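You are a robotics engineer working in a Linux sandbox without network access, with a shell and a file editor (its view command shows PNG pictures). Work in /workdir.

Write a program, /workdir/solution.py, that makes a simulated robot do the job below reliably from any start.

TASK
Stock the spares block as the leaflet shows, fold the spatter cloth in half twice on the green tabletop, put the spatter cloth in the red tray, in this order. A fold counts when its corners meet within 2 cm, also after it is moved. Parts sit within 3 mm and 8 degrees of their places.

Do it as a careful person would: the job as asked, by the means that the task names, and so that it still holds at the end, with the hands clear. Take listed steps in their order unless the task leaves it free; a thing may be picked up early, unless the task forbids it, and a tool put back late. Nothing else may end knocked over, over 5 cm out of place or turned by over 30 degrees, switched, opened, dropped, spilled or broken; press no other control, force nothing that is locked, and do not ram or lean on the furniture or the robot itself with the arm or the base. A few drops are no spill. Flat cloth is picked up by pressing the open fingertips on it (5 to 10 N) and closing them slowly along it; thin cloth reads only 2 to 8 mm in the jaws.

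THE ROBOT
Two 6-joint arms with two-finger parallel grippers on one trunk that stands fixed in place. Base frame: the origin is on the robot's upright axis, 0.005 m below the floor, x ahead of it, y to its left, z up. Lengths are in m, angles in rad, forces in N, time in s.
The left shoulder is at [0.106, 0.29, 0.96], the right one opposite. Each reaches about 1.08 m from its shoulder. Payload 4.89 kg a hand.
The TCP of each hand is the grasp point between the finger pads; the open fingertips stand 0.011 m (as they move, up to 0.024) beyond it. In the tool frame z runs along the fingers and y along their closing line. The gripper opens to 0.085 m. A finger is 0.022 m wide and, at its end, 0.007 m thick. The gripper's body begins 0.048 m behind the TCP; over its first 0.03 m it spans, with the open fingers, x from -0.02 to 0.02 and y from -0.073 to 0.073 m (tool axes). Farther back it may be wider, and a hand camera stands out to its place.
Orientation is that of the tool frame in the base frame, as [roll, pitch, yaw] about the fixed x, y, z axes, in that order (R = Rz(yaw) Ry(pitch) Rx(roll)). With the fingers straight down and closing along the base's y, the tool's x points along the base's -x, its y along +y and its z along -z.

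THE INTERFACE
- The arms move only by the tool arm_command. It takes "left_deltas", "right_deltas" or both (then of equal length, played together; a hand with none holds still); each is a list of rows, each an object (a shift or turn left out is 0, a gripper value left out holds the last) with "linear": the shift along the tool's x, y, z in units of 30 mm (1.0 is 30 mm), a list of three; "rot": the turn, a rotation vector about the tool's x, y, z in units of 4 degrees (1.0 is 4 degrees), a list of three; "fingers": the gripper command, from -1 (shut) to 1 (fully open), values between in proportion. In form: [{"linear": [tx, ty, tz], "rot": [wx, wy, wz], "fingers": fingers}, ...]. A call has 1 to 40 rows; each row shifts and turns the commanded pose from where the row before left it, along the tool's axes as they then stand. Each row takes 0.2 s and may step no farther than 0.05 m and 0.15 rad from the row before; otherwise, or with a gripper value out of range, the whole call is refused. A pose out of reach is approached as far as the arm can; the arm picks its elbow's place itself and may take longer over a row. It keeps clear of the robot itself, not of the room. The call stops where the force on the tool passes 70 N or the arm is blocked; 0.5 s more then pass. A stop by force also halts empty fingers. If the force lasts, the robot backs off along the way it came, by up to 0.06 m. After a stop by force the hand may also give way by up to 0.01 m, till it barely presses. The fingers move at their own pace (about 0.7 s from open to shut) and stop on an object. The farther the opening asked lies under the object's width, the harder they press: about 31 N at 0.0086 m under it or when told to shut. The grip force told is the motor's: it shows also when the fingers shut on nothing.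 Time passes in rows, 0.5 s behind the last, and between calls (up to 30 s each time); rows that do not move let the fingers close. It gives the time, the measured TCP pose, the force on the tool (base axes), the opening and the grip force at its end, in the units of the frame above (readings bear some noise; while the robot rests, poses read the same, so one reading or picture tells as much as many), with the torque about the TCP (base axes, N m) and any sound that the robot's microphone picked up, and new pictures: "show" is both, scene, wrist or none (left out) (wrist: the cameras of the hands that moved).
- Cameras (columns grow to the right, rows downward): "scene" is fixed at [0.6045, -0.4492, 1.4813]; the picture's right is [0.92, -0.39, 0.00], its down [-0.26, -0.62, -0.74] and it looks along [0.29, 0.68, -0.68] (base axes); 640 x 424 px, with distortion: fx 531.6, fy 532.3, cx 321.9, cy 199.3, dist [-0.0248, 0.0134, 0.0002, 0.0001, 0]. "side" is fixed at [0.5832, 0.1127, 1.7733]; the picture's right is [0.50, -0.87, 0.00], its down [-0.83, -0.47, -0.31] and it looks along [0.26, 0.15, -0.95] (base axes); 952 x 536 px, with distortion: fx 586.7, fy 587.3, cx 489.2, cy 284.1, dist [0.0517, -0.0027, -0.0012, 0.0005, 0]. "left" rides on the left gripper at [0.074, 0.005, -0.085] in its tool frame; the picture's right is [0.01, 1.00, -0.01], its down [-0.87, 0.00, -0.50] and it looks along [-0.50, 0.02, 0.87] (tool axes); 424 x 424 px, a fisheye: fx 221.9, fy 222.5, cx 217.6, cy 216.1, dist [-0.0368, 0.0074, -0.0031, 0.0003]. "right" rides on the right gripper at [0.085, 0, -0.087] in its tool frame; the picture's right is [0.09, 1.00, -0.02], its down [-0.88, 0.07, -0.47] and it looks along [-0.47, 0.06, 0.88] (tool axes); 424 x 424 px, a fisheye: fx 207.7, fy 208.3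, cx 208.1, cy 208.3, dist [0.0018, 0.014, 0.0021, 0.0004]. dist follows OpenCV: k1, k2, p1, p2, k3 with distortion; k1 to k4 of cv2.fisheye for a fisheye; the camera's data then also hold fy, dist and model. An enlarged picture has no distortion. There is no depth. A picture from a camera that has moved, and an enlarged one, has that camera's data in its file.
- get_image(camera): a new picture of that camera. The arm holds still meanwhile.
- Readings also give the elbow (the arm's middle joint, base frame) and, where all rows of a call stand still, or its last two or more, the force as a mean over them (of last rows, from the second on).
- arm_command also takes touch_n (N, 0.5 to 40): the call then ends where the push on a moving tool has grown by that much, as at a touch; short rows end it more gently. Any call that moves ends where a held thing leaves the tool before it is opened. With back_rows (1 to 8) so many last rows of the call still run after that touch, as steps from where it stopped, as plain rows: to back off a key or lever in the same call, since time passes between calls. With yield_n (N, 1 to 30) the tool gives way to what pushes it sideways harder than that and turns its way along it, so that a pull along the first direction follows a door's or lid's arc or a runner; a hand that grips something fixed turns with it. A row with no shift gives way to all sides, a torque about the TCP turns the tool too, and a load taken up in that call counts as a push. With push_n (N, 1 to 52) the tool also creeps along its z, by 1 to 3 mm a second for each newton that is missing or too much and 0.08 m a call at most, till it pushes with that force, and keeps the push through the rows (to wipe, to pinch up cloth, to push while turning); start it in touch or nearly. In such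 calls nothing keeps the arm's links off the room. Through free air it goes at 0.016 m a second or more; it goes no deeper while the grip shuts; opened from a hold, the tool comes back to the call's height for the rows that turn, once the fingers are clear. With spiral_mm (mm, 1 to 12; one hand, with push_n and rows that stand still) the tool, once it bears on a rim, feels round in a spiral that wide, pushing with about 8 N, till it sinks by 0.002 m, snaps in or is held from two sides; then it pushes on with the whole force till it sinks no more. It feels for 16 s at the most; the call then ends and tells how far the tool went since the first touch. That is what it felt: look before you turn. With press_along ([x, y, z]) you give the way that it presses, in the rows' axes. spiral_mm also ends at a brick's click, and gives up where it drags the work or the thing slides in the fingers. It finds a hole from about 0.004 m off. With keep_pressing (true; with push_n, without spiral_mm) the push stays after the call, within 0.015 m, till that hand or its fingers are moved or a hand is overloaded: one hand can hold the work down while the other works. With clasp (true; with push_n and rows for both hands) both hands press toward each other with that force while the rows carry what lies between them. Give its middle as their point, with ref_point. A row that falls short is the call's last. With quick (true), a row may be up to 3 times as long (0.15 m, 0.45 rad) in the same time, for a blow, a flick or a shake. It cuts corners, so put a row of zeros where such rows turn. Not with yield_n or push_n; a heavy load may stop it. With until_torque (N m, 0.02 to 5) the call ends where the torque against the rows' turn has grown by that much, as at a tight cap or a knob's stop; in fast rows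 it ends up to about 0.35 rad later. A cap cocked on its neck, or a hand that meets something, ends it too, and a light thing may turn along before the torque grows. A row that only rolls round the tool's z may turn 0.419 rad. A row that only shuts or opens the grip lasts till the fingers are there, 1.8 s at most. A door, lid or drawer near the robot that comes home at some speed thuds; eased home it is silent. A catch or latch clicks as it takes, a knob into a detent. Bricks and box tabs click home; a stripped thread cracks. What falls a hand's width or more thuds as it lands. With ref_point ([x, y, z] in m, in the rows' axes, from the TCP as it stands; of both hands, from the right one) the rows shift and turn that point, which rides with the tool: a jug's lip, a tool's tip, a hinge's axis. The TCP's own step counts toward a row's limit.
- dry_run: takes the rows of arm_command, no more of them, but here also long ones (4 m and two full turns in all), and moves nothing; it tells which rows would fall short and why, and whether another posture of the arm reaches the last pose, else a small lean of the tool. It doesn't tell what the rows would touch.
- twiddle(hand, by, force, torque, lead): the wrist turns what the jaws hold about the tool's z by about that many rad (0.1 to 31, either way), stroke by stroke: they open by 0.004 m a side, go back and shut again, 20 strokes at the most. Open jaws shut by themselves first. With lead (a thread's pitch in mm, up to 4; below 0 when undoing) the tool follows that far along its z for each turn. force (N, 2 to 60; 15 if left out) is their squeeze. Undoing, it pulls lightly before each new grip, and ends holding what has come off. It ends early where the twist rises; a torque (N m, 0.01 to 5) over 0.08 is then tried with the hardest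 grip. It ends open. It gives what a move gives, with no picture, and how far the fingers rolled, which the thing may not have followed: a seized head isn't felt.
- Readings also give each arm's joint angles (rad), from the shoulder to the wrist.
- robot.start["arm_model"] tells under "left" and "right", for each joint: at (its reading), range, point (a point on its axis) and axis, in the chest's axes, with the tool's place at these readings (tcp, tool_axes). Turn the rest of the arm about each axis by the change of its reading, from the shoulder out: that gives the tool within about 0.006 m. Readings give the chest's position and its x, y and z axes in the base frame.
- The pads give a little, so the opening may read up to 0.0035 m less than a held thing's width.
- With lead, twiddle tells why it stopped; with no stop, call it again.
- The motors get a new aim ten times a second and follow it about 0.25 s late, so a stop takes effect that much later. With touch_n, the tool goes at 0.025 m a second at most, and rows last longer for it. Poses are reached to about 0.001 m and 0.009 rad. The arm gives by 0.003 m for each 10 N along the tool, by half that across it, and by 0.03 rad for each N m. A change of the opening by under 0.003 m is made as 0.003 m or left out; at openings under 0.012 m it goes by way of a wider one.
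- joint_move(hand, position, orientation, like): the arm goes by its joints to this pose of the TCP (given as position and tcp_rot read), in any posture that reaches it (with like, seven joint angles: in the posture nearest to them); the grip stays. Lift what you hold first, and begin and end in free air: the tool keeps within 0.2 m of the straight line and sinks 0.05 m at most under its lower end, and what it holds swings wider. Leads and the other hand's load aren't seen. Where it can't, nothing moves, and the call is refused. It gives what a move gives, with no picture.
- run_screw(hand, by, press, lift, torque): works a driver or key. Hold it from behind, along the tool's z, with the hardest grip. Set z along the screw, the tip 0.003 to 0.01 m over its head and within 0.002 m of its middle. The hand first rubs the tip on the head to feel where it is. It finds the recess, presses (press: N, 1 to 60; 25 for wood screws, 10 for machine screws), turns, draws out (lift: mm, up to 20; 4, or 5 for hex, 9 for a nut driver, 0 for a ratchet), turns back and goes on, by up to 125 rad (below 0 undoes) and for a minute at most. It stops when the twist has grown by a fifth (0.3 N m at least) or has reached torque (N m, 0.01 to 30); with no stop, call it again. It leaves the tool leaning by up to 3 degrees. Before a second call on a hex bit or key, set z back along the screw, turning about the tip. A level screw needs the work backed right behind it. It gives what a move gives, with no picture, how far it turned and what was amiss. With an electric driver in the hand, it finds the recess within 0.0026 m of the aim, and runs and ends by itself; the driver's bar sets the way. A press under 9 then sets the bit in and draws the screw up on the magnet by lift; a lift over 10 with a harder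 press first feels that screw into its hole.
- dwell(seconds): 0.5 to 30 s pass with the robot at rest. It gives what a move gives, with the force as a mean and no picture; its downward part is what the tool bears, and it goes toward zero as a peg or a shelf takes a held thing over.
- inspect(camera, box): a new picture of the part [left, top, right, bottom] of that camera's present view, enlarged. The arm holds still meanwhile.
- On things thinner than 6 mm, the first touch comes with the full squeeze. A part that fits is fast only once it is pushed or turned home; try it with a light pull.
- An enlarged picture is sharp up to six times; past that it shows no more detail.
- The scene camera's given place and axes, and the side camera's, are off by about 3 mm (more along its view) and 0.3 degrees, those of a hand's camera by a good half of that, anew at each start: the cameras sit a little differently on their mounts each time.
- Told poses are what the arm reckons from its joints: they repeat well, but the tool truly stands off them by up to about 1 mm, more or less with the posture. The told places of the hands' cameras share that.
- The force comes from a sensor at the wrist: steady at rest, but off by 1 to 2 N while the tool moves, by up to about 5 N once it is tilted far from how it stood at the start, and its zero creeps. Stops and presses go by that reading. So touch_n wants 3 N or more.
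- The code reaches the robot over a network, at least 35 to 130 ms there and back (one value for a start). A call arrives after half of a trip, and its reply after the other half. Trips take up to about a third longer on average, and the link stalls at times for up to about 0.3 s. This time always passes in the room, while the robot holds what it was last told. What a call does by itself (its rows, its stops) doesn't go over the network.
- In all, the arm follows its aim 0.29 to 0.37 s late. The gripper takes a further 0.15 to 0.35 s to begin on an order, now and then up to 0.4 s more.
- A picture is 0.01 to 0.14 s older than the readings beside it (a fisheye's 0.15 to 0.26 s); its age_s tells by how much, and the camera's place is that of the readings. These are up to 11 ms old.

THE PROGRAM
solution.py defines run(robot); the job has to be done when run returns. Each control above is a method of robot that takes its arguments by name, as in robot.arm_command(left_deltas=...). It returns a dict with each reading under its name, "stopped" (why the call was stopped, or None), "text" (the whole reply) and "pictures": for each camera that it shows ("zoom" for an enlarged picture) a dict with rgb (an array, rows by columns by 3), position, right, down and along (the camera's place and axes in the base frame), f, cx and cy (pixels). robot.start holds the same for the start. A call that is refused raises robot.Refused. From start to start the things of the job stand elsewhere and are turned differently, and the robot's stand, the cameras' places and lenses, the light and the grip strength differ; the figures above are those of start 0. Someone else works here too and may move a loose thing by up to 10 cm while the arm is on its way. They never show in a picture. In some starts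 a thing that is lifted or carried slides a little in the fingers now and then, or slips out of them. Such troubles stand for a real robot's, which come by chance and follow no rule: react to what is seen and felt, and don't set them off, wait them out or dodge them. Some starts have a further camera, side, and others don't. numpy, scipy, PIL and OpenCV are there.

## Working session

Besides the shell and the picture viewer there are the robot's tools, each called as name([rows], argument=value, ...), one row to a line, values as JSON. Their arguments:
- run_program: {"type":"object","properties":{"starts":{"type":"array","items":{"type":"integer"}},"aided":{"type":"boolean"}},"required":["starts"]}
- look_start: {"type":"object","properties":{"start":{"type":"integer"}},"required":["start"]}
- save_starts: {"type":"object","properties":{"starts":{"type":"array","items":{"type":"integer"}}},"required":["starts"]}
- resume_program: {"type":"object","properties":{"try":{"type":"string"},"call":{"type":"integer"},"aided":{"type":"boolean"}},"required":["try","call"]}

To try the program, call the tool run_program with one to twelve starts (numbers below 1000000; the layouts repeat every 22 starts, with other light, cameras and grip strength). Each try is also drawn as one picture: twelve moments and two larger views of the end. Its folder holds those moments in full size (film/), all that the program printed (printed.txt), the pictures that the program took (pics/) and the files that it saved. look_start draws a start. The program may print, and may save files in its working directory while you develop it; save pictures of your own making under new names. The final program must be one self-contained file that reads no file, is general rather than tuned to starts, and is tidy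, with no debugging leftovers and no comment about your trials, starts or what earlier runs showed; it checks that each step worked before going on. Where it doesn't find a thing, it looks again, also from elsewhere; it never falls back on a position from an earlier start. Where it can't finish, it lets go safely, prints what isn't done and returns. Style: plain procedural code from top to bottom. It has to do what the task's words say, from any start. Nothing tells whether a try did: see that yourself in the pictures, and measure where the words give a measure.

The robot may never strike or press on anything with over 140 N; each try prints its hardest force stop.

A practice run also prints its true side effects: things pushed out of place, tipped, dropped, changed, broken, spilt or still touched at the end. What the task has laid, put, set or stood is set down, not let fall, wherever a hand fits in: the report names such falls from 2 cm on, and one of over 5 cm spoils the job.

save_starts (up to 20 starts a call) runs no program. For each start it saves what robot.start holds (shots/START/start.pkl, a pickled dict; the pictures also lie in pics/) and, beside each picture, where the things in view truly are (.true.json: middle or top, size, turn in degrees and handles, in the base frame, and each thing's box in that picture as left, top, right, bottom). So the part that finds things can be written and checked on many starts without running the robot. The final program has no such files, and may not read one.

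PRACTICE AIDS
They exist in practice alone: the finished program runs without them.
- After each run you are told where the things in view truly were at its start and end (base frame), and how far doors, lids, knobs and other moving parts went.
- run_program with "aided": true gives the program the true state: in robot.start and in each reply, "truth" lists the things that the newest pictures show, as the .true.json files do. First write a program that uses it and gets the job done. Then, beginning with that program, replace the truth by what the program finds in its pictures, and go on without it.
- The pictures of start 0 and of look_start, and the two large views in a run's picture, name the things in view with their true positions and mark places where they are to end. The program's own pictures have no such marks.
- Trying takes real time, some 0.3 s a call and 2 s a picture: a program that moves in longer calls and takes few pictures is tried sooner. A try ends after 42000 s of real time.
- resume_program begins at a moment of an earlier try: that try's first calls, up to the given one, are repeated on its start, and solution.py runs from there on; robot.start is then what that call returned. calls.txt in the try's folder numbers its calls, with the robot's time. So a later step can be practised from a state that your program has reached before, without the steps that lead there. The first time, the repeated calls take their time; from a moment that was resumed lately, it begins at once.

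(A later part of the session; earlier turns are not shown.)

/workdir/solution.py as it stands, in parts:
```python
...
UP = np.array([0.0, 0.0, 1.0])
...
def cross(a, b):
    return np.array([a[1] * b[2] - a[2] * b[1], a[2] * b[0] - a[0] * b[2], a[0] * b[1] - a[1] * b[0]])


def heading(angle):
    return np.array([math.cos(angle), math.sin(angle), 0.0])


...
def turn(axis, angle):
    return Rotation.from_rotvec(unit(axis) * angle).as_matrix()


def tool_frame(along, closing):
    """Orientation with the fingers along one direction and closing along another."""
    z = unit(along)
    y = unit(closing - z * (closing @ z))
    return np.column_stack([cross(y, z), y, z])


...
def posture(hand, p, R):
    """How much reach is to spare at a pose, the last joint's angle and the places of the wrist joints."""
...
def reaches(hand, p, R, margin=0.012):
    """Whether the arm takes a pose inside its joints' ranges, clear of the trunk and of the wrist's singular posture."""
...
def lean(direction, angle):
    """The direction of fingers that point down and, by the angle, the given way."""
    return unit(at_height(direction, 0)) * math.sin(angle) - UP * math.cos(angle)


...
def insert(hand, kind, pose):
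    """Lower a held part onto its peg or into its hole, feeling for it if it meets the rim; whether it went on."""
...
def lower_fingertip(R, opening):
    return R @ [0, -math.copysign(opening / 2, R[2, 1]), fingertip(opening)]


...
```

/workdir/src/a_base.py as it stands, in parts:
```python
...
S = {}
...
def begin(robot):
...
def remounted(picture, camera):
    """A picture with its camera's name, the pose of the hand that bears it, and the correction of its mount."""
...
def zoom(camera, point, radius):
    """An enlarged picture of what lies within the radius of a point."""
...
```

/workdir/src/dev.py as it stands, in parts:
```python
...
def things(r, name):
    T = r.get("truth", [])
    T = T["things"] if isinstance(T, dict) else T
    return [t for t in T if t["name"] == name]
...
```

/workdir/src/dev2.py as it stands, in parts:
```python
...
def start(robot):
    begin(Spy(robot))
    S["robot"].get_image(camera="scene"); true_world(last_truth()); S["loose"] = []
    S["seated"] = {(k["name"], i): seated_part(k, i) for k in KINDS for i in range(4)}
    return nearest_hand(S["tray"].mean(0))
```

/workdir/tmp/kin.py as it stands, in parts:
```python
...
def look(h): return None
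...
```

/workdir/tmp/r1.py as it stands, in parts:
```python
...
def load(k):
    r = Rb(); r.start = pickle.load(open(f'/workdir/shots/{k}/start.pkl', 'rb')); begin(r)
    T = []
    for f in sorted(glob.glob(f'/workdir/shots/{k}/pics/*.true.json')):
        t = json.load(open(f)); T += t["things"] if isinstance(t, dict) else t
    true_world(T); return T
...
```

View /workdir/tmp/m.png

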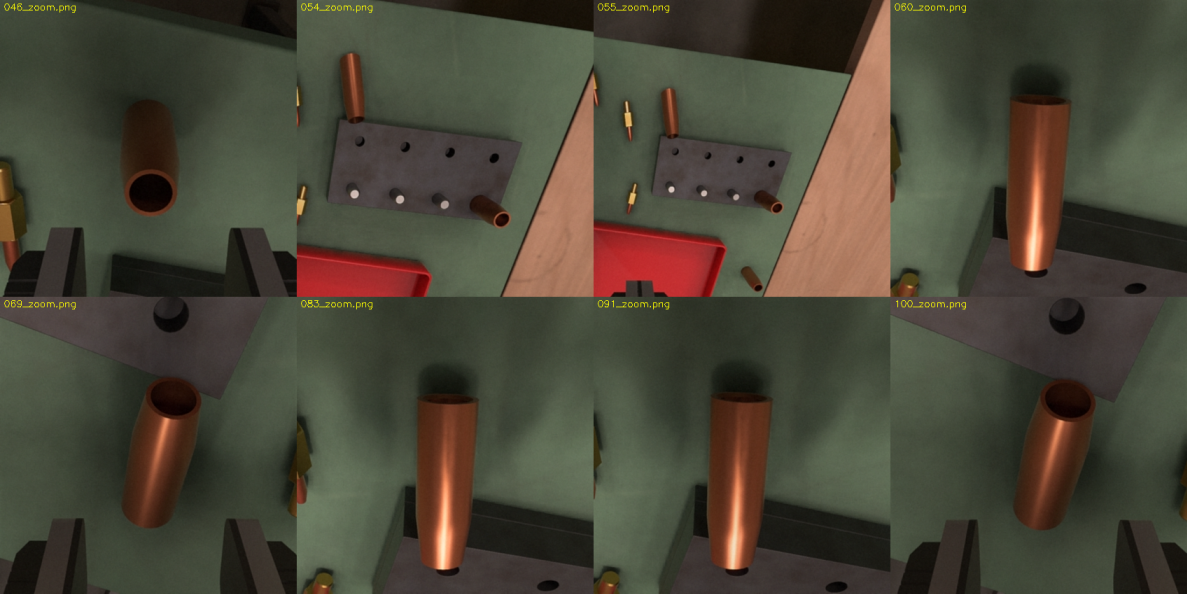

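View /workdir/tmp/m2.png

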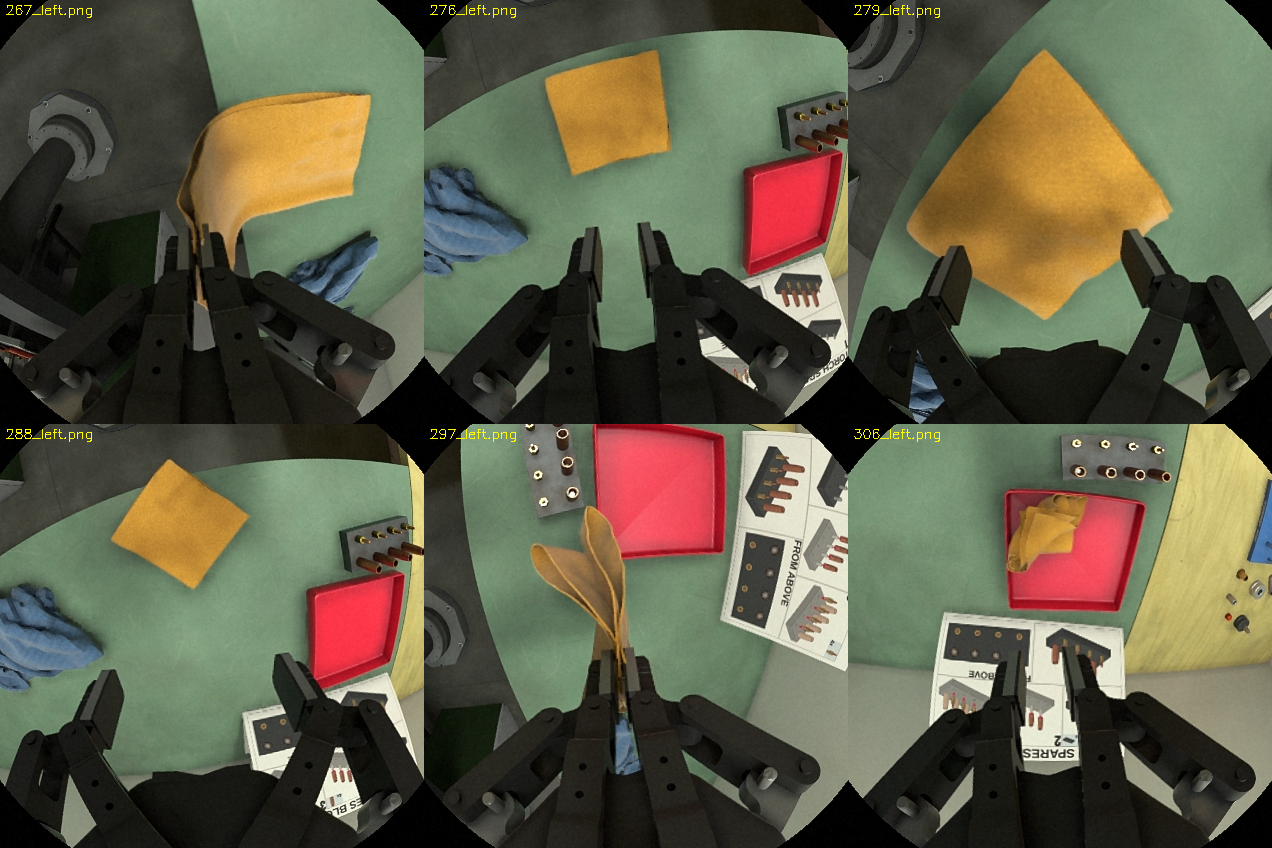

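```bash
cd /workdir && cat > tmp/s14.py <<'E'
import glob,sys,cv2,numpy as np
ims=[]
for d in sorted(sum([glob.glob(f'runs/{p}*') for p in sys.argv[1:]],[])):
    f=sorted(x for x in glob.glob(d+'/pics/*.png') if 'zoom' not in x and 'scene' not in x)
    if len(f)<20: continue
    k=-3 if '073_start184' in d else -2
    a=cv2.imread(f[k])[20:300,70:350].copy(); cv2.putText(a,d[-3:],(5,18),0,0.6,(0,255,255),2)
    ims.append(cv2.resize(a,(210,210),interpolation=cv2.INTER_AREA))
while len(ims)%7: ims.append(ims[0]*0)
cv2.imwrite('tmp/m.png',np.vstack([np.hstack(ims[i:i+7]) for i in range(0,len(ims),7)]))
E
python3 tmp/s14.py 072 073; ls runs/073_start184/film; cat src/dev.py
```

```text
00_0s.png
01_24s.png
02_48s.png
03_82s.png
04_108s.png
05_137s.png
06_178s.png
07_233s.png
08_289s.png
09_381s.png
10_475s.png
11_581s.png

np.set_printoptions(precision=4, suppress=True, linewidth=200)
_log = []
def P(*a):
    if not _log: _log.append(open("log.txt", "w"))
    print(*a, file=_log[0], flush=True)
def things(r, name):
    T = r.get("truth", [])
    T = T["things"] if isinstance(T, dict) else T
    return [t for t in T if t["name"] == name]
def corners_true(cam="scene", radius=0.22, tag="", dz=0.04):
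    c = S["cc"]
    view = present_view(cam)
    px = project(view, [c + [0, 0, dz] + radius * d for d in (view["right"], -view["right"], view["down"] * .7, -view["down"] * .7)])
    h, w = view["rgb"].shape[:2]
    lo = np.clip(px.min(0), 0, [w - 20, h - 20]); hi = np.clip(px.max(0), lo + 20, [w, h])
    r = S["robot"].inspect(camera=cam, box=[int(v) for v in (*lo, *hi)])
    t = things(r, "spatter cloth")[0]
    P(tag, str(t["own_corners"]).replace("0.", "."), t["top_z"], t["lies_open"], "| outline", str([c[:2] for c in t["corners"]]).replace("0.", ".")); S["outline"] = np.array(t["corners"])
    return np.array(t["own_corners"])
def true_part(t):
    kind = NOZZLE if t["name"] == "gas nozzle" else TIP
    tl = math.radians(t["tilt"])
    axis = heading(math.radians(t["yaw"] + (90 if kind is NOZZLE else -90))) * math.sin(tl) + UP * math.cos(tl)
    return {"kind": kind, "axis": axis, "foot": np.array(t["centre"]) - axis * kind["outline"][-1, 0] * S["scale"] / 2}
def true_world(T):
    g = lambda n: [t for t in T if t["name"] == n]
    t = g("green tabletop")[0]
    n = heading(math.radians(t["yaw"] + 90)); e = cross(UP, n)
    S.update(top=t["top"][2], inward=n, leftward=e, front=n @ t["top"] - 0.35, ends=(e @ t["top"] - 0.862, e @ t["top"] + 0.862))
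    b = g("spares block")[0]
    S.update(scale=b["size"][0] / 0.165, block=(*b["centre"][:2], math.radians(b["yaw"])), seated={})
    t = g("red tray")[0]; u = heading(math.radians(t["yaw"])) * t["size"][0] / 2; v = cross(UP, u)
    S["tray"] = np.array([t["top"] + u * i + v * j for i, j in ((-1, -1), (1, -1), (1, 1), (-1, 1))])
    S["cloth"] = np.array(g("spatter cloth")[0]["corners"])
    seen = {}
    for t in g("gas nozzle") + g("contact tip"): seen[tuple(t["centre"])] = true_part(t)
    S["loose"] = list(seen.values())

import pickle, sys
REC = []
class Spy:
    def __init__(self, robot): self.r = robot; self.start = robot.start; self.Refused = robot.Refused; self.n = 0
    def __getattr__(self, name):
        def call(**k):
            r = getattr(self.r, name)(**k); self.n += 1
            S["last"] = r
            if "time_s" in r: S["t"] = r["time_s"]
            note(r)
            f = sys._getframe(1); tags = []
            while f and f.f_code.co_name != "run": tags.append(f.f_code.co_name); f = f.f_back
            if r.get("stopped") and "as much as was asked" not in r["stopped"] and "it sank" not in r["stopped"]: P("  STOP", self.n, tags[1:5], r["stopped"][:110])
            with open("texts.txt", "a") as tf: print("#", self.n, name, tags[:5], {a: (len(b) if "deltas" in a else b) for a, b in k.items()}, "\n" + r.get("text", ""), file=tf)
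            if "sound" in r.get("text", ""): P("  SOUND", self.n, tags[:4], [l for l in r["text"].splitlines() if "sound" in l])
            for cam, p in r.get("pictures", {}).items():
                rec = dict(n=self.n, tags=tags, tag=S.get("tag"), cam=k.get("camera", cam), pic={a: b for a, b in p.items() if a != "rgb"}, png=cv2.imencode(".png", np.ascontiguousarray(p["rgb"]))[1].tobytes(), truth=r.get("truth"),
                           S={a: b for a, b in S.items() if a not in ("robot", "cameras", "last", "views")})
                with open("rec.pkl", "ab") as f: pickle.dump(rec, f)
            return r
        return call
def last_truth():
    T = S["last"].get("truth", [])
    return T["things"] if isinstance(T, dict) else T

def short(v):
    if isinstance(v, dict): return (f"{v['kind']['name'][0]}{'S' if standing(v) else 'L'}{(v['foot'] * 1000).round().astype(int).tolist()}s{v.get('support', 0):.2f}" if "foot" in v else f"{rel(v['centre'])}@{rdeg(v['ahead'])} {v['length'] * 1000:.0f}x{v['width'] * 1000:.0f} f{v['fill']:.2f}" if "fill" in v else v.get("name", "{}")[:3])
    if isinstance(v, np.ndarray): return str(v.round(4).tolist()) if v.size <= 4 else "A"
    if isinstance(v, (tuple, list)): return "(" + ",".join(short(x) for x in v[:8]) + ")"
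    if isinstance(v, float): return f"{v:.4f}"
    return str(v)
def trace(*names, only_bad=False, after=None):
    for name in names:
        def wrap(f, name=name):
            def g(*a, **k):
                r = f(*a, **k)
                if not only_bad or r is None or r is False or r is np.False_:
                    P(S["robot"].n, round(S.get("t", 0)), name, short(a)[:90], "->", short(r)[:60], after() if after else "")
                return r
            return g
        globals()[name] = wrap(globals()[name])
def world():
    T = last_truth(); o = f"top {S['top']:.4f} sc {S['scale']:.3f} blk {short(S['block'])} front {S['front']:.3f}@{math.degrees(bearing(S['inward'])):.1f} ends {short(S['ends'])} seated {len(S['seated'])} loose {short(S['loose'])}"
    for t in T:
        if t["name"] == "green tabletop": o += f" TRUE top {t['top'][2]} front {heading(math.radians(t['yaw'] + 90)) @ t['top'] - 0.35:.3f}@{t['yaw'] + 90}"
    return o

def cloth_truth():
    t = [t for t in last_truth() if t["name"] == "spatter cloth"]
    if not t or "own_corners" not in t[0]: return ""
    C = np.array(t[0]["own_corners"]); C = np.c_[depth_behind_edge(C), C @ S["leftward"], C[:, 2] - S["top"]]
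    return "TRUE " + str((C * 1000).round().astype(int).tolist()).replace(" ", "") + f" top {(t[0]['top_z'] - S['top']) * 1000:.0f} open {t[0]['lies_open']}"
def rel(p): return [round(depth_behind_edge(p) * 1000), round(p @ S["leftward"] * 1000)]
def rdeg(d): return round(math.degrees(math.atan2(d @ S["leftward"], d @ S["inward"])), 1)
```

View /workdir/tmp/m.png

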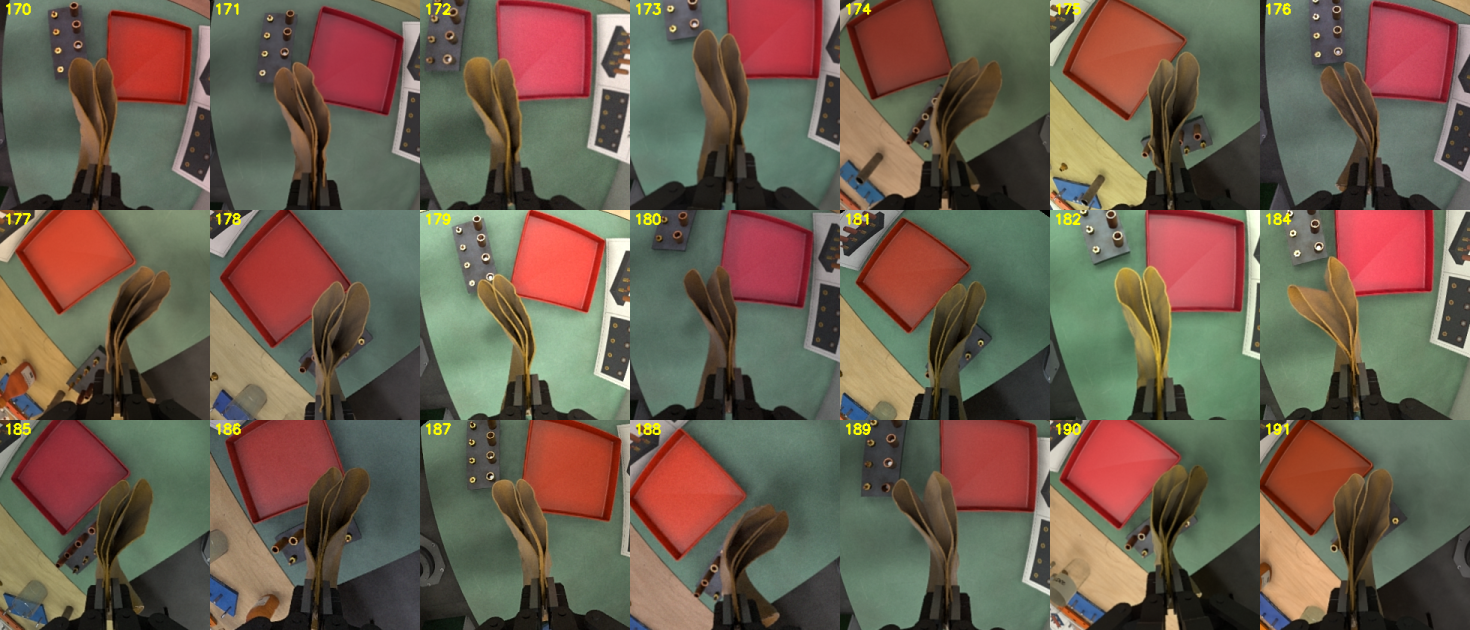

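```bash
cd /workdir && for d in runs/073_start18[0124579]; do echo -n "$d: "; grep -n get_image $d/calls.txt | tail -3 | head -2 | awk -F: '{printf "%s ", $1}'; tail -12 $d/calls.txt | awk '{if(p)printf "%.1f%s ", $2-p, substr($4,1,1); p=$2}'; echo; done
cat > src/xp.py <<'E'

def run(robot):
    begin(Spy(robot))
    print(robot.start["text"][:700])
    r = S["robot"].get_image(camera="scene"); S["cameras"]["scene"] = remounted(r["pictures"]["scene"], "scene")
    t = things(r, "red tray")[0]
    zoom("scene", np.array(t["top"]) + [0, 0, 0.07], 0.17)
    look("left")
E
./mk xp
```

```text
runs/073_start180: 230 238 4.2a 2.9a 0.1g 3.8a 2.5a 3.8a 1.5a 3.1a 5.4a 0.1g 4.6a 
runs/073_start181: 238 246 4.1a 3.2a 0.1g 4.3a 2.7a 3.8a 1.6a 3.2a 4.4a 0.0g 3.7a 
runs/073_start182: 250 258 3.9a 2.9a 0.1g 3.8a 2.5a 3.7a 1.5a 3.1a 5.5a 0.1g 4.4a 
runs/073_start184: 252 259 0.1g 2.3a 1.4a 5.6a 1.6a 3.1a 3.2a 0.2g 1.7a 0.1g 3.8a 
runs/073_start185: 236 244 4.1a 2.9a 0.0g 4.2a 2.5a 3.8a 1.5a 3.2a 4.1a 0.0g 3.6a 
runs/073_start187: 231 239 4.0a 3.1a 0.1g 4.4a 2.5a 3.5a 1.6a 3.1a 3.3a 0.1g 3.8a 
runs/073_start189: 236 244 3.9a 3.6a 0.1g 4.4a 2.6a 3.8a 1.6a 3.2a 2.9a 0.1g 3.8a 
```

resume_program(try="073_start184", call=253, aided=true)

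```text
start 184: the program ran to its end; ended at 561 s after 3 calls; force stops 0; side effects: kit cloth is still touched; picture: runs/074_start184/film.png
truly, at the start (base frame, m): spares block middle [0.845, 0.504, 0.758], turned -82.0 degrees; gas nozzle middle [0.745, 0.622, 0.761], turned -8.0 degrees; contact tip middle [0.782, 0.377, 0.741], turned 59.0 degrees; gas nozzle middle [0.772, 0.454, 0.761], turned 175.0 degrees; contact tip middle [0.777, 0.31, 0.741], turned 82.0 degrees; gas nozzle middle [0.722, 0.286, 0.761], turned -32.0 degrees; contact tip middle [0.865, 0.361, 0.741], turned 82.0 degrees; gas nozzle middle [0.828, 0.613, 0.761], turned -80.0 degrees; contact tip middle [0.839, 0.307, 0.741], turned 85.0 degrees; spatter cloth middle [0.947, 0.153, 0.737], its own corners [[0.805, 0.298, 0.736], [0.794, 0.019, 0.737], [1.088, 0.024, 0.736], [1.093, 0.269, 0.736]], 98% lying open; green tabletop top [1.048, -0.236, 0.735], turned -90.0 degrees; red tray top [1.021, 0.456, 0.739], turned -89.0 degrees; short steel tube middle [0.676, 0.719, 0.795], turned -73.0 degrees
truly, at the end (base frame, m): spares block middle [0.845, 0.504, 0.758], turned -82.0 degrees; gas nozzle middle [0.856, 0.568, 0.784], turned -36.0 degrees; contact tip middle [0.827, 0.481, 0.769], turned 76.0 degrees; gas nozzle middle [0.868, 0.487, 0.784], turned -129.0 degrees; contact tip middle [0.822, 0.522, 0.769], turned 120.0 degrees; gas nozzle middle [0.863, 0.527, 0.784], turned 69.0 degrees; contact tip middle [0.832, 0.441, 0.769], turned 120.0 degrees; gas nozzle middle [0.873, 0.446, 0.784], turned -143.0 degrees; contact tip middle [0.816, 0.563, 0.769], turned 150.0 degrees; spatter cloth middle [0.982, 0.416, 0.946], its own corners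 [[0.972, 0.418, 1.034], [0.971, 0.422, 1.039], [0.972, 0.424, 1.036], [0.973, 0.416, 1.031]], 9% lying open; green tabletop top [1.048, -0.236, 0.735], turned -90.0 degrees; red tray top [1.021, 0.456, 0.739], turned -89.0 degrees; red tray middle [1.021, 0.456, 0.753], turned -89.0 degrees; spares block leaflet middle [1.28, 0.39, 0.867], turned -95.0 degrees
time_s: 560.4
left_position: [0.9726, 0.4195, 1.0332]
left_tcp_rot: [2.953, 0.005, 1.971]
left_ft_force: [0.3, -0.4, -0.1]
left_moment: [0.06, 0.02, -0.06]
left_width: 0.0045
left_gripper_force: 24.0
left_joint angles: [-0.134, 1.169, 0.0, 0.072, 1.424, 1.614, -1.309]
left_elbow: [0.449, 0.466, 1.1262]
left hand out of reach, approached as far as the arm can: row 7 (row 7: joint 3 at its end (1 is at the shoulder); short by 0.008 m and 0.017 rad)
right_position: [0.4607, -0.4191, 1.1161]
right_tcp_rot: [3.136, -0.005, -3.138]
right_ft_force: [-0.4, -0.6, -0.1]
right_moment: [0.08, -0.06, -0.02]
right_width: 0.0137
right_gripper_force: 0.1
right_joint angles: [-0.34, -0.269, 0.0, 1.868, 1.592
```

resume_program(try="073_start184", call=254, aided=true)

```text
start 184: the program ran to its end; ended at 562 s after 3 calls; force stops 0; side effects: kit cloth is still touched; picture: runs/075_start184/film.png
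truly, at the start (base frame, m): spares block middle [0.845, 0.504, 0.758], turned -82.0 degrees; gas nozzle middle [0.745, 0.622, 0.761], turned -8.0 degrees; contact tip middle [0.782, 0.377, 0.741], turned 59.0 degrees; gas nozzle middle [0.772, 0.454, 0.761], turned 175.0 degrees; contact tip middle [0.777, 0.31, 0.741], turned 82.0 degrees; gas nozzle middle [0.722, 0.286, 0.761], turned -32.0 degrees; contact tip middle [0.865, 0.361, 0.741], turned 82.0 degrees; gas nozzle middle [0.828, 0.613, 0.761], turned -80.0 degrees; contact tip middle [0.839, 0.307, 0.741], turned 85.0 degrees; spatter cloth middle [0.947, 0.153, 0.737], its own corners [[0.805, 0.298, 0.736], [0.794, 0.019, 0.737], [1.088, 0.024, 0.736], [1.093, 0.269, 0.736]], 98% lying open; green tabletop top [1.048, -0.236, 0.735], turned -90.0 degrees; red tray top [1.021, 0.456, 0.739], turned -89.0 degrees; short steel tube middle [0.676, 0.719, 0.795], turned -73.0 degrees
truly, at the end (base frame, m): spares block middle [0.845, 0.504, 0.758], turned -82.0 degrees; gas nozzle middle [0.856, 0.568, 0.784], turned -36.0 degrees; contact tip middle [0.827, 0.481, 0.769], turned 76.0 degrees; gas nozzle middle [0.868, 0.487, 0.784], turned -129.0 degrees; contact tip middle [0.822, 0.522, 0.769], turned 120.0 degrees; gas nozzle middle [0.863, 0.527, 0.784], turned 69.0 degrees; contact tip middle [0.832, 0.441, 0.769], turned 120.0 degrees; gas nozzle middle [0.873, 0.446, 0.784], turned -143.0 degrees; contact tip middle [0.816, 0.563, 0.769], turned 150.0 degrees; spatter cloth middle [0.988, 0.423, 0.938], its own corners [[0.977, 0.424, 1.026], [0.975, 0.428, 1.031], [0.976, 0.43, 1.028], [0.978, 0.422, 1.023]], 9% lying open; green tabletop top [1.048, -0.236, 0.735], turned -90.0 degrees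; red tray top [1.021, 0.456, 0.739], turned -89.0 degrees; red tray middle [1.021, 0.456, 0.753], turned -89.0 degrees; spares block leaflet middle [1.28, 0.39, 0.867], turned -95.0 degrees
time_s: 561.8
left_position: [0.9774, 0.4256, 1.0259]
left_tcp_rot: [2.944, 0.007, 2.004]
left_ft_force: [0.3, -0.4, 0.0]
left_moment: [0.06, 0.03, -0.05]
left_width: 0.0045
left_gripper_force: 24.0
left_joint angles: [-0.14, 1.182, 0.0, 0.068, 1.442, 1.621, -1.281]
left_elbow: [0.45, 0.468, 1.1212]
left hand out of reach, approached as far as the arm can: row 2 (row 2: joint 3 at its end (1 is at the shoulder); short by 0.013 m and 0.035 rad)
right_position: [0.4607, -0.4189, 1.116]
right_tcp_rot: [3.136, -0.005, -3.138]
right_ft_force: [-0.1, -0.7, 0.1]
right_moment: [0.09, -0.03, -0.02]
right_width: 0.0137
right_gripper_force: 0.1
right_joint angles: [-0.34, -0.269, 0.0, 1.868, 1.592, 1.5
```

resume_program(try="073_start184", call=255, aided=true)

```text
start 184: the program ran to its end; ended at 568 s after 3 calls; force stops 0; side effects: kit cloth is still touched; picture: runs/076_start184/film.png
truly, at the start (base frame, m): spares block middle [0.845, 0.504, 0.758], turned -82.0 degrees; gas nozzle middle [0.745, 0.622, 0.761], turned -8.0 degrees; contact tip middle [0.782, 0.377, 0.741], turned 59.0 degrees; gas nozzle middle [0.772, 0.454, 0.761], turned 175.0 degrees; contact tip middle [0.777, 0.31, 0.741], turned 82.0 degrees; gas nozzle middle [0.722, 0.286, 0.761], turned -32.0 degrees; contact tip middle [0.865, 0.361, 0.741], turned 82.0 degrees; gas nozzle middle [0.828, 0.613, 0.761], turned -80.0 degrees; contact tip middle [0.839, 0.307, 0.741], turned 85.0 degrees; spatter cloth middle [0.947, 0.153, 0.737], its own corners [[0.805, 0.298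, 0.736], [0.794, 0.019, 0.737], [1.088, 0.024, 0.736], [1.093, 0.269, 0.736]], 98% lying open; green tabletop top [1.048, -0.236, 0.735], turned -90.0 degrees; red tray top [1.021, 0.456, 0.739], turned -89.0 degrees; short steel tube middle [0.676, 0.719, 0.795], turned -73.0 degrees
truly, at the end (base frame, m): spares block middle [0.845, 0.504, 0.758], turned -82.0 degrees; gas nozzle middle [0.856, 0.568, 0.784], turned -36.0 degrees; contact tip middle [0.827, 0.481, 0.769], turned 76.0 degrees; gas nozzle middle [0.868, 0.487, 0.784], turned -129.0 degrees; contact tip middle [0.822, 0.522, 0.769], turned 120.0 degrees; gas nozzle middle [0.863, 0.527, 0.784], turned 69.0 degrees; contact tip middle [0.832, 0.441, 0.769], turned 120.0 degrees; gas nozzle middle [0.873, 0.446, 0.784], turned -143.0 degrees; contact tip middle [0.816, 0.563, 0.769], turned 150.0 degrees; spatter cloth middle [0.979, 0.412, 0.751], its own corners [[0.964, 0.401, 0.775], [0.961, 0.404, 0.78], [0.962, 0.406, 0.777], [0.966, 0.399, 0.772]], 13% lying open; green tabletop top [1.048, -0.236, 0.735], turned -90.0 degrees; red tray top [1.021, 0.456, 0.739], turned -89.0 degrees; red tray middle [1.021, 0.456, 0.753], turned -89.0 degrees; spares block leaflet middle [1.28, 0.39, 0.867], turned -95.0 degrees; short steel tube middle [0.676, 0.719, 0.795], turned -73.0 degrees
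time_s: 567.4
left_position: [0.9642, 0.4025, 0.7742]
left_tcp_rot: [2.881, 0.0, 2.36]
left_ft_force: [1.4, 0.6, 7.1]
left_moment: [0.09, -0.06, -0.01]
left_width: 0.0045
left_gripper_force: 24.2
left_joint angles: [-0.084, 1.157, 0.0, 0.785, 2.143, 1.738, -0.883]
left_elbow: [0.449, 0.446, 1.1302]
right_position: [0.4604, -0.419, 1.1162]
right_tcp_rot: [3.136, -0.005, -3.138]
right_ft_force: [0.0, -0.6, 0.2]
right_moment: [0.06, 0.0, -0.01]
right_width: 0.0137
right_gripper_force: 0.1
right_joint angles: [-0.34, -0.269, 0.0, 1.868, 1.593, 1.567, -0.344]
right_elbow: [-0.0438, -0.3761, 1.37]
left joints allow a turn about the tool's z of: [2.094, -3.84]
chest position: [-0.0003, 0.0, 0.9599]
```

```bash
cd /workdir && cat tmp/env.py; cat tmp/ed.py; ls shots | head -50 | tr '\n' ' '; cat > tmp/u1.py <<'E'
import sys,pickle,glob; sys.path.insert(0,'/workdir')
from solution import *
st=pickle.load(open(sorted(glob.glob('/workdir/shots/*/start.pkl'))[0],'rb'))
class R: start=st
begin(R); print(S['arm']['left'], st['arm_model']['left']['range'])
for h in (0.29,0.21,0.15):
  for tilt in np.arange(0.2,1.41,0.1):
    way=heading(math.radians(46)); left=cross(UP,way)
    cl=tool_frame(lean(way,1.0),lean(way,1.0+math.pi/2)); Rr=turn(left,1.0-tilt)@cl
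    p=np.array([1.086,0.523,0.739+h])-lower_fingertip(Rr,0)
    arm=S['arm']['left']; spare,roll,(middle,second,first)=posture('left',p,Rr)
    side=(second-first)/arm['offset']; span=np.linalg.norm(first-arm['shoulder'])
    try: bend=math.acos((first-arm['shoulder'])[2]/span)+math.acos((arm['fore']**2+span**2-arm['upper']**2)/(2*arm['fore']*span))+math.atan2(Rr[:,2]@cross(side,UP),-Rr[2,2])
    except: bend=9
    print(h,round(tilt,1),round(spare,3),round(roll,2),round(bend,2),reaches('left',p,Rr,0.03))
E
python3 tmp/u1.py
```

```text
import sys,time,glob
from rec import *
exec(compile(''.join(open('/workdir/src/'+f).read() for f in ('a_base.py','c_plan.py','d_see.py','e_survey.py','f_parts.py','g_cloth.py','dev.py')),'prog','exec'))
def old_rec(r,green=None):
    """set S from a record of the aided runs 018/021; gives the picture"""
    keep={k:S.get(k,{}) for k in('mount','green')}; S.clear(); S.update(r['S']); S.update(keep)
    for p in S['loose']+list(S['seated'].values()): p['kind']=NOZZLE if p['kind']['name']=='gas nozzle' else TIP
    return remounted({k:(np.array(v) if isinstance(v,list) else v) for k,v in r['pic'].items()},r['cam'])
def set_green(r):
    S['green']={}; S['mount']={}; p=old_rec(r); g=grid(on_block(0.,0.,0.),.15,.003); a,b,l,seen=top_view(p,g)
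    m=seen&(g@S['inward']>S['front'])&(g@S['leftward']<S['ends'][1]); m&=a<np.percentile(a[m],50)
    S['green'][r['cam']]=np.median(np.dstack([a,b,l])[m],0)
def draw(im,p,part,col):
    for x,y in project(p,part_contour(part,p['position'])[0] if isinstance(part,dict) else part): 
        if 0<=x<im.shape[1] and 0<=y<im.shape[0]: cv2.circle(im,(int(x+.5),int(y+.5)),1,col,-1)
def sub(f,a,b):
    f='/workdir/src/'+f; s=open(f).read(); assert s.count(a)==1,(f,a,s.count(a)); open(f,'w').write(s.replace(a,b))
0 1 10 11 12 13 14 15 16 17 18 19 2 20 21 22 23 24 25 26 27 28 29 3 30 31 32 33 34 35 36 37 38 39 4 5 6 7 8 9 {'shoulder': array([0.06  , 0.42  , 0.9601]), 'upper': np.float64(0.42499728786621144), 'fore': np.float64(0.3920198194381912), 'offset': np.float64(-0.13406673), 'wrist': np.float64(0.09998436999999999), 'tool': np.float64(0.24202495999999998), 'bend': [-1.15192, 4.76475], 'roll': 3.05433} [[-2.96706, 2.96706], [-1.65806, 1.95477], [0.0, 0.0], [0.03491, 2.86234], [-1.15192, 4.76475], [-2.96706, 2.96706], [-3.05433, 3.05433]]
0.29 0.2 -0.121 0.98 9 False
0.29 0.3 -0.099 0.98 9 False
0.29 0.4 -0.079 0.98 9 False
0.29 0.5 -0.059 0.98 9 False
0.29 0.6 -0.041 1.0 9 False
0.29 0.7 -0.025 1.02 9 False
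0.29 0.8 -0.011 1.05 9 False
0.29 0.9 0.0 1.09 2.15 False
0.29 1.0 0.008 1.13 2.41 False
0.29 1.1 0.013 1.19 2.59 False
0.29 1.2 0.013 1.25 2.75 False
0.29 1.3 0.01 1.33 2.88 False
0.29 1.4 0.002 1.42 2.97 False
0.21 0.2 -0.097 0.98 9 False
0.21 0.3 -0.076 0.98 9 False
0.21 0.4 -0.057 0.98 9 False
0.21 0.5 -0.039 0.98 9 False
0.21 0.6 -0.022 1.0 9 False
0.21 0.7 -0.008 1.02 9 False
0.21 0.8 0.004 1.05 2.2 False
0.21 0.9 0.012 1.09 2.41 False
0.21 1.0 0.018 1.13 2.58 False
0.21 1.1 0.019 1.19 2.74 False
0.21 1.2 0.017 1.25 2.88 False
0.21 1.3 0.01 1.33 2.99 False
0.21 1.4 -0.0 1.42 9 False
0.15 0.2 -0.083 0.98 9 False
0.15 0.3 -0.064 0.98 9 False
0.15 0.4 -0.045 0.98 9 False
0.15 0.5 -0.028 0.98 9 False
0.15 0.6 -0.013 1.0 9 False
0.15 0.7 -0.0 1.02 9 False
0.15 0.8 0.01 1.05 2.34 False
0.15 0.9 0.017 1.09 2.51 False
0.15 1.0 0.02 1.13 2.67 False
0.15 1.1 0.019 1.19 2.81 False
0.15 1.2 0.014 1.25 2.93 False
0.15 1.3 0.006 1.33 3.02 False
0.15 1.4 -0.007 1.42 9 False
```

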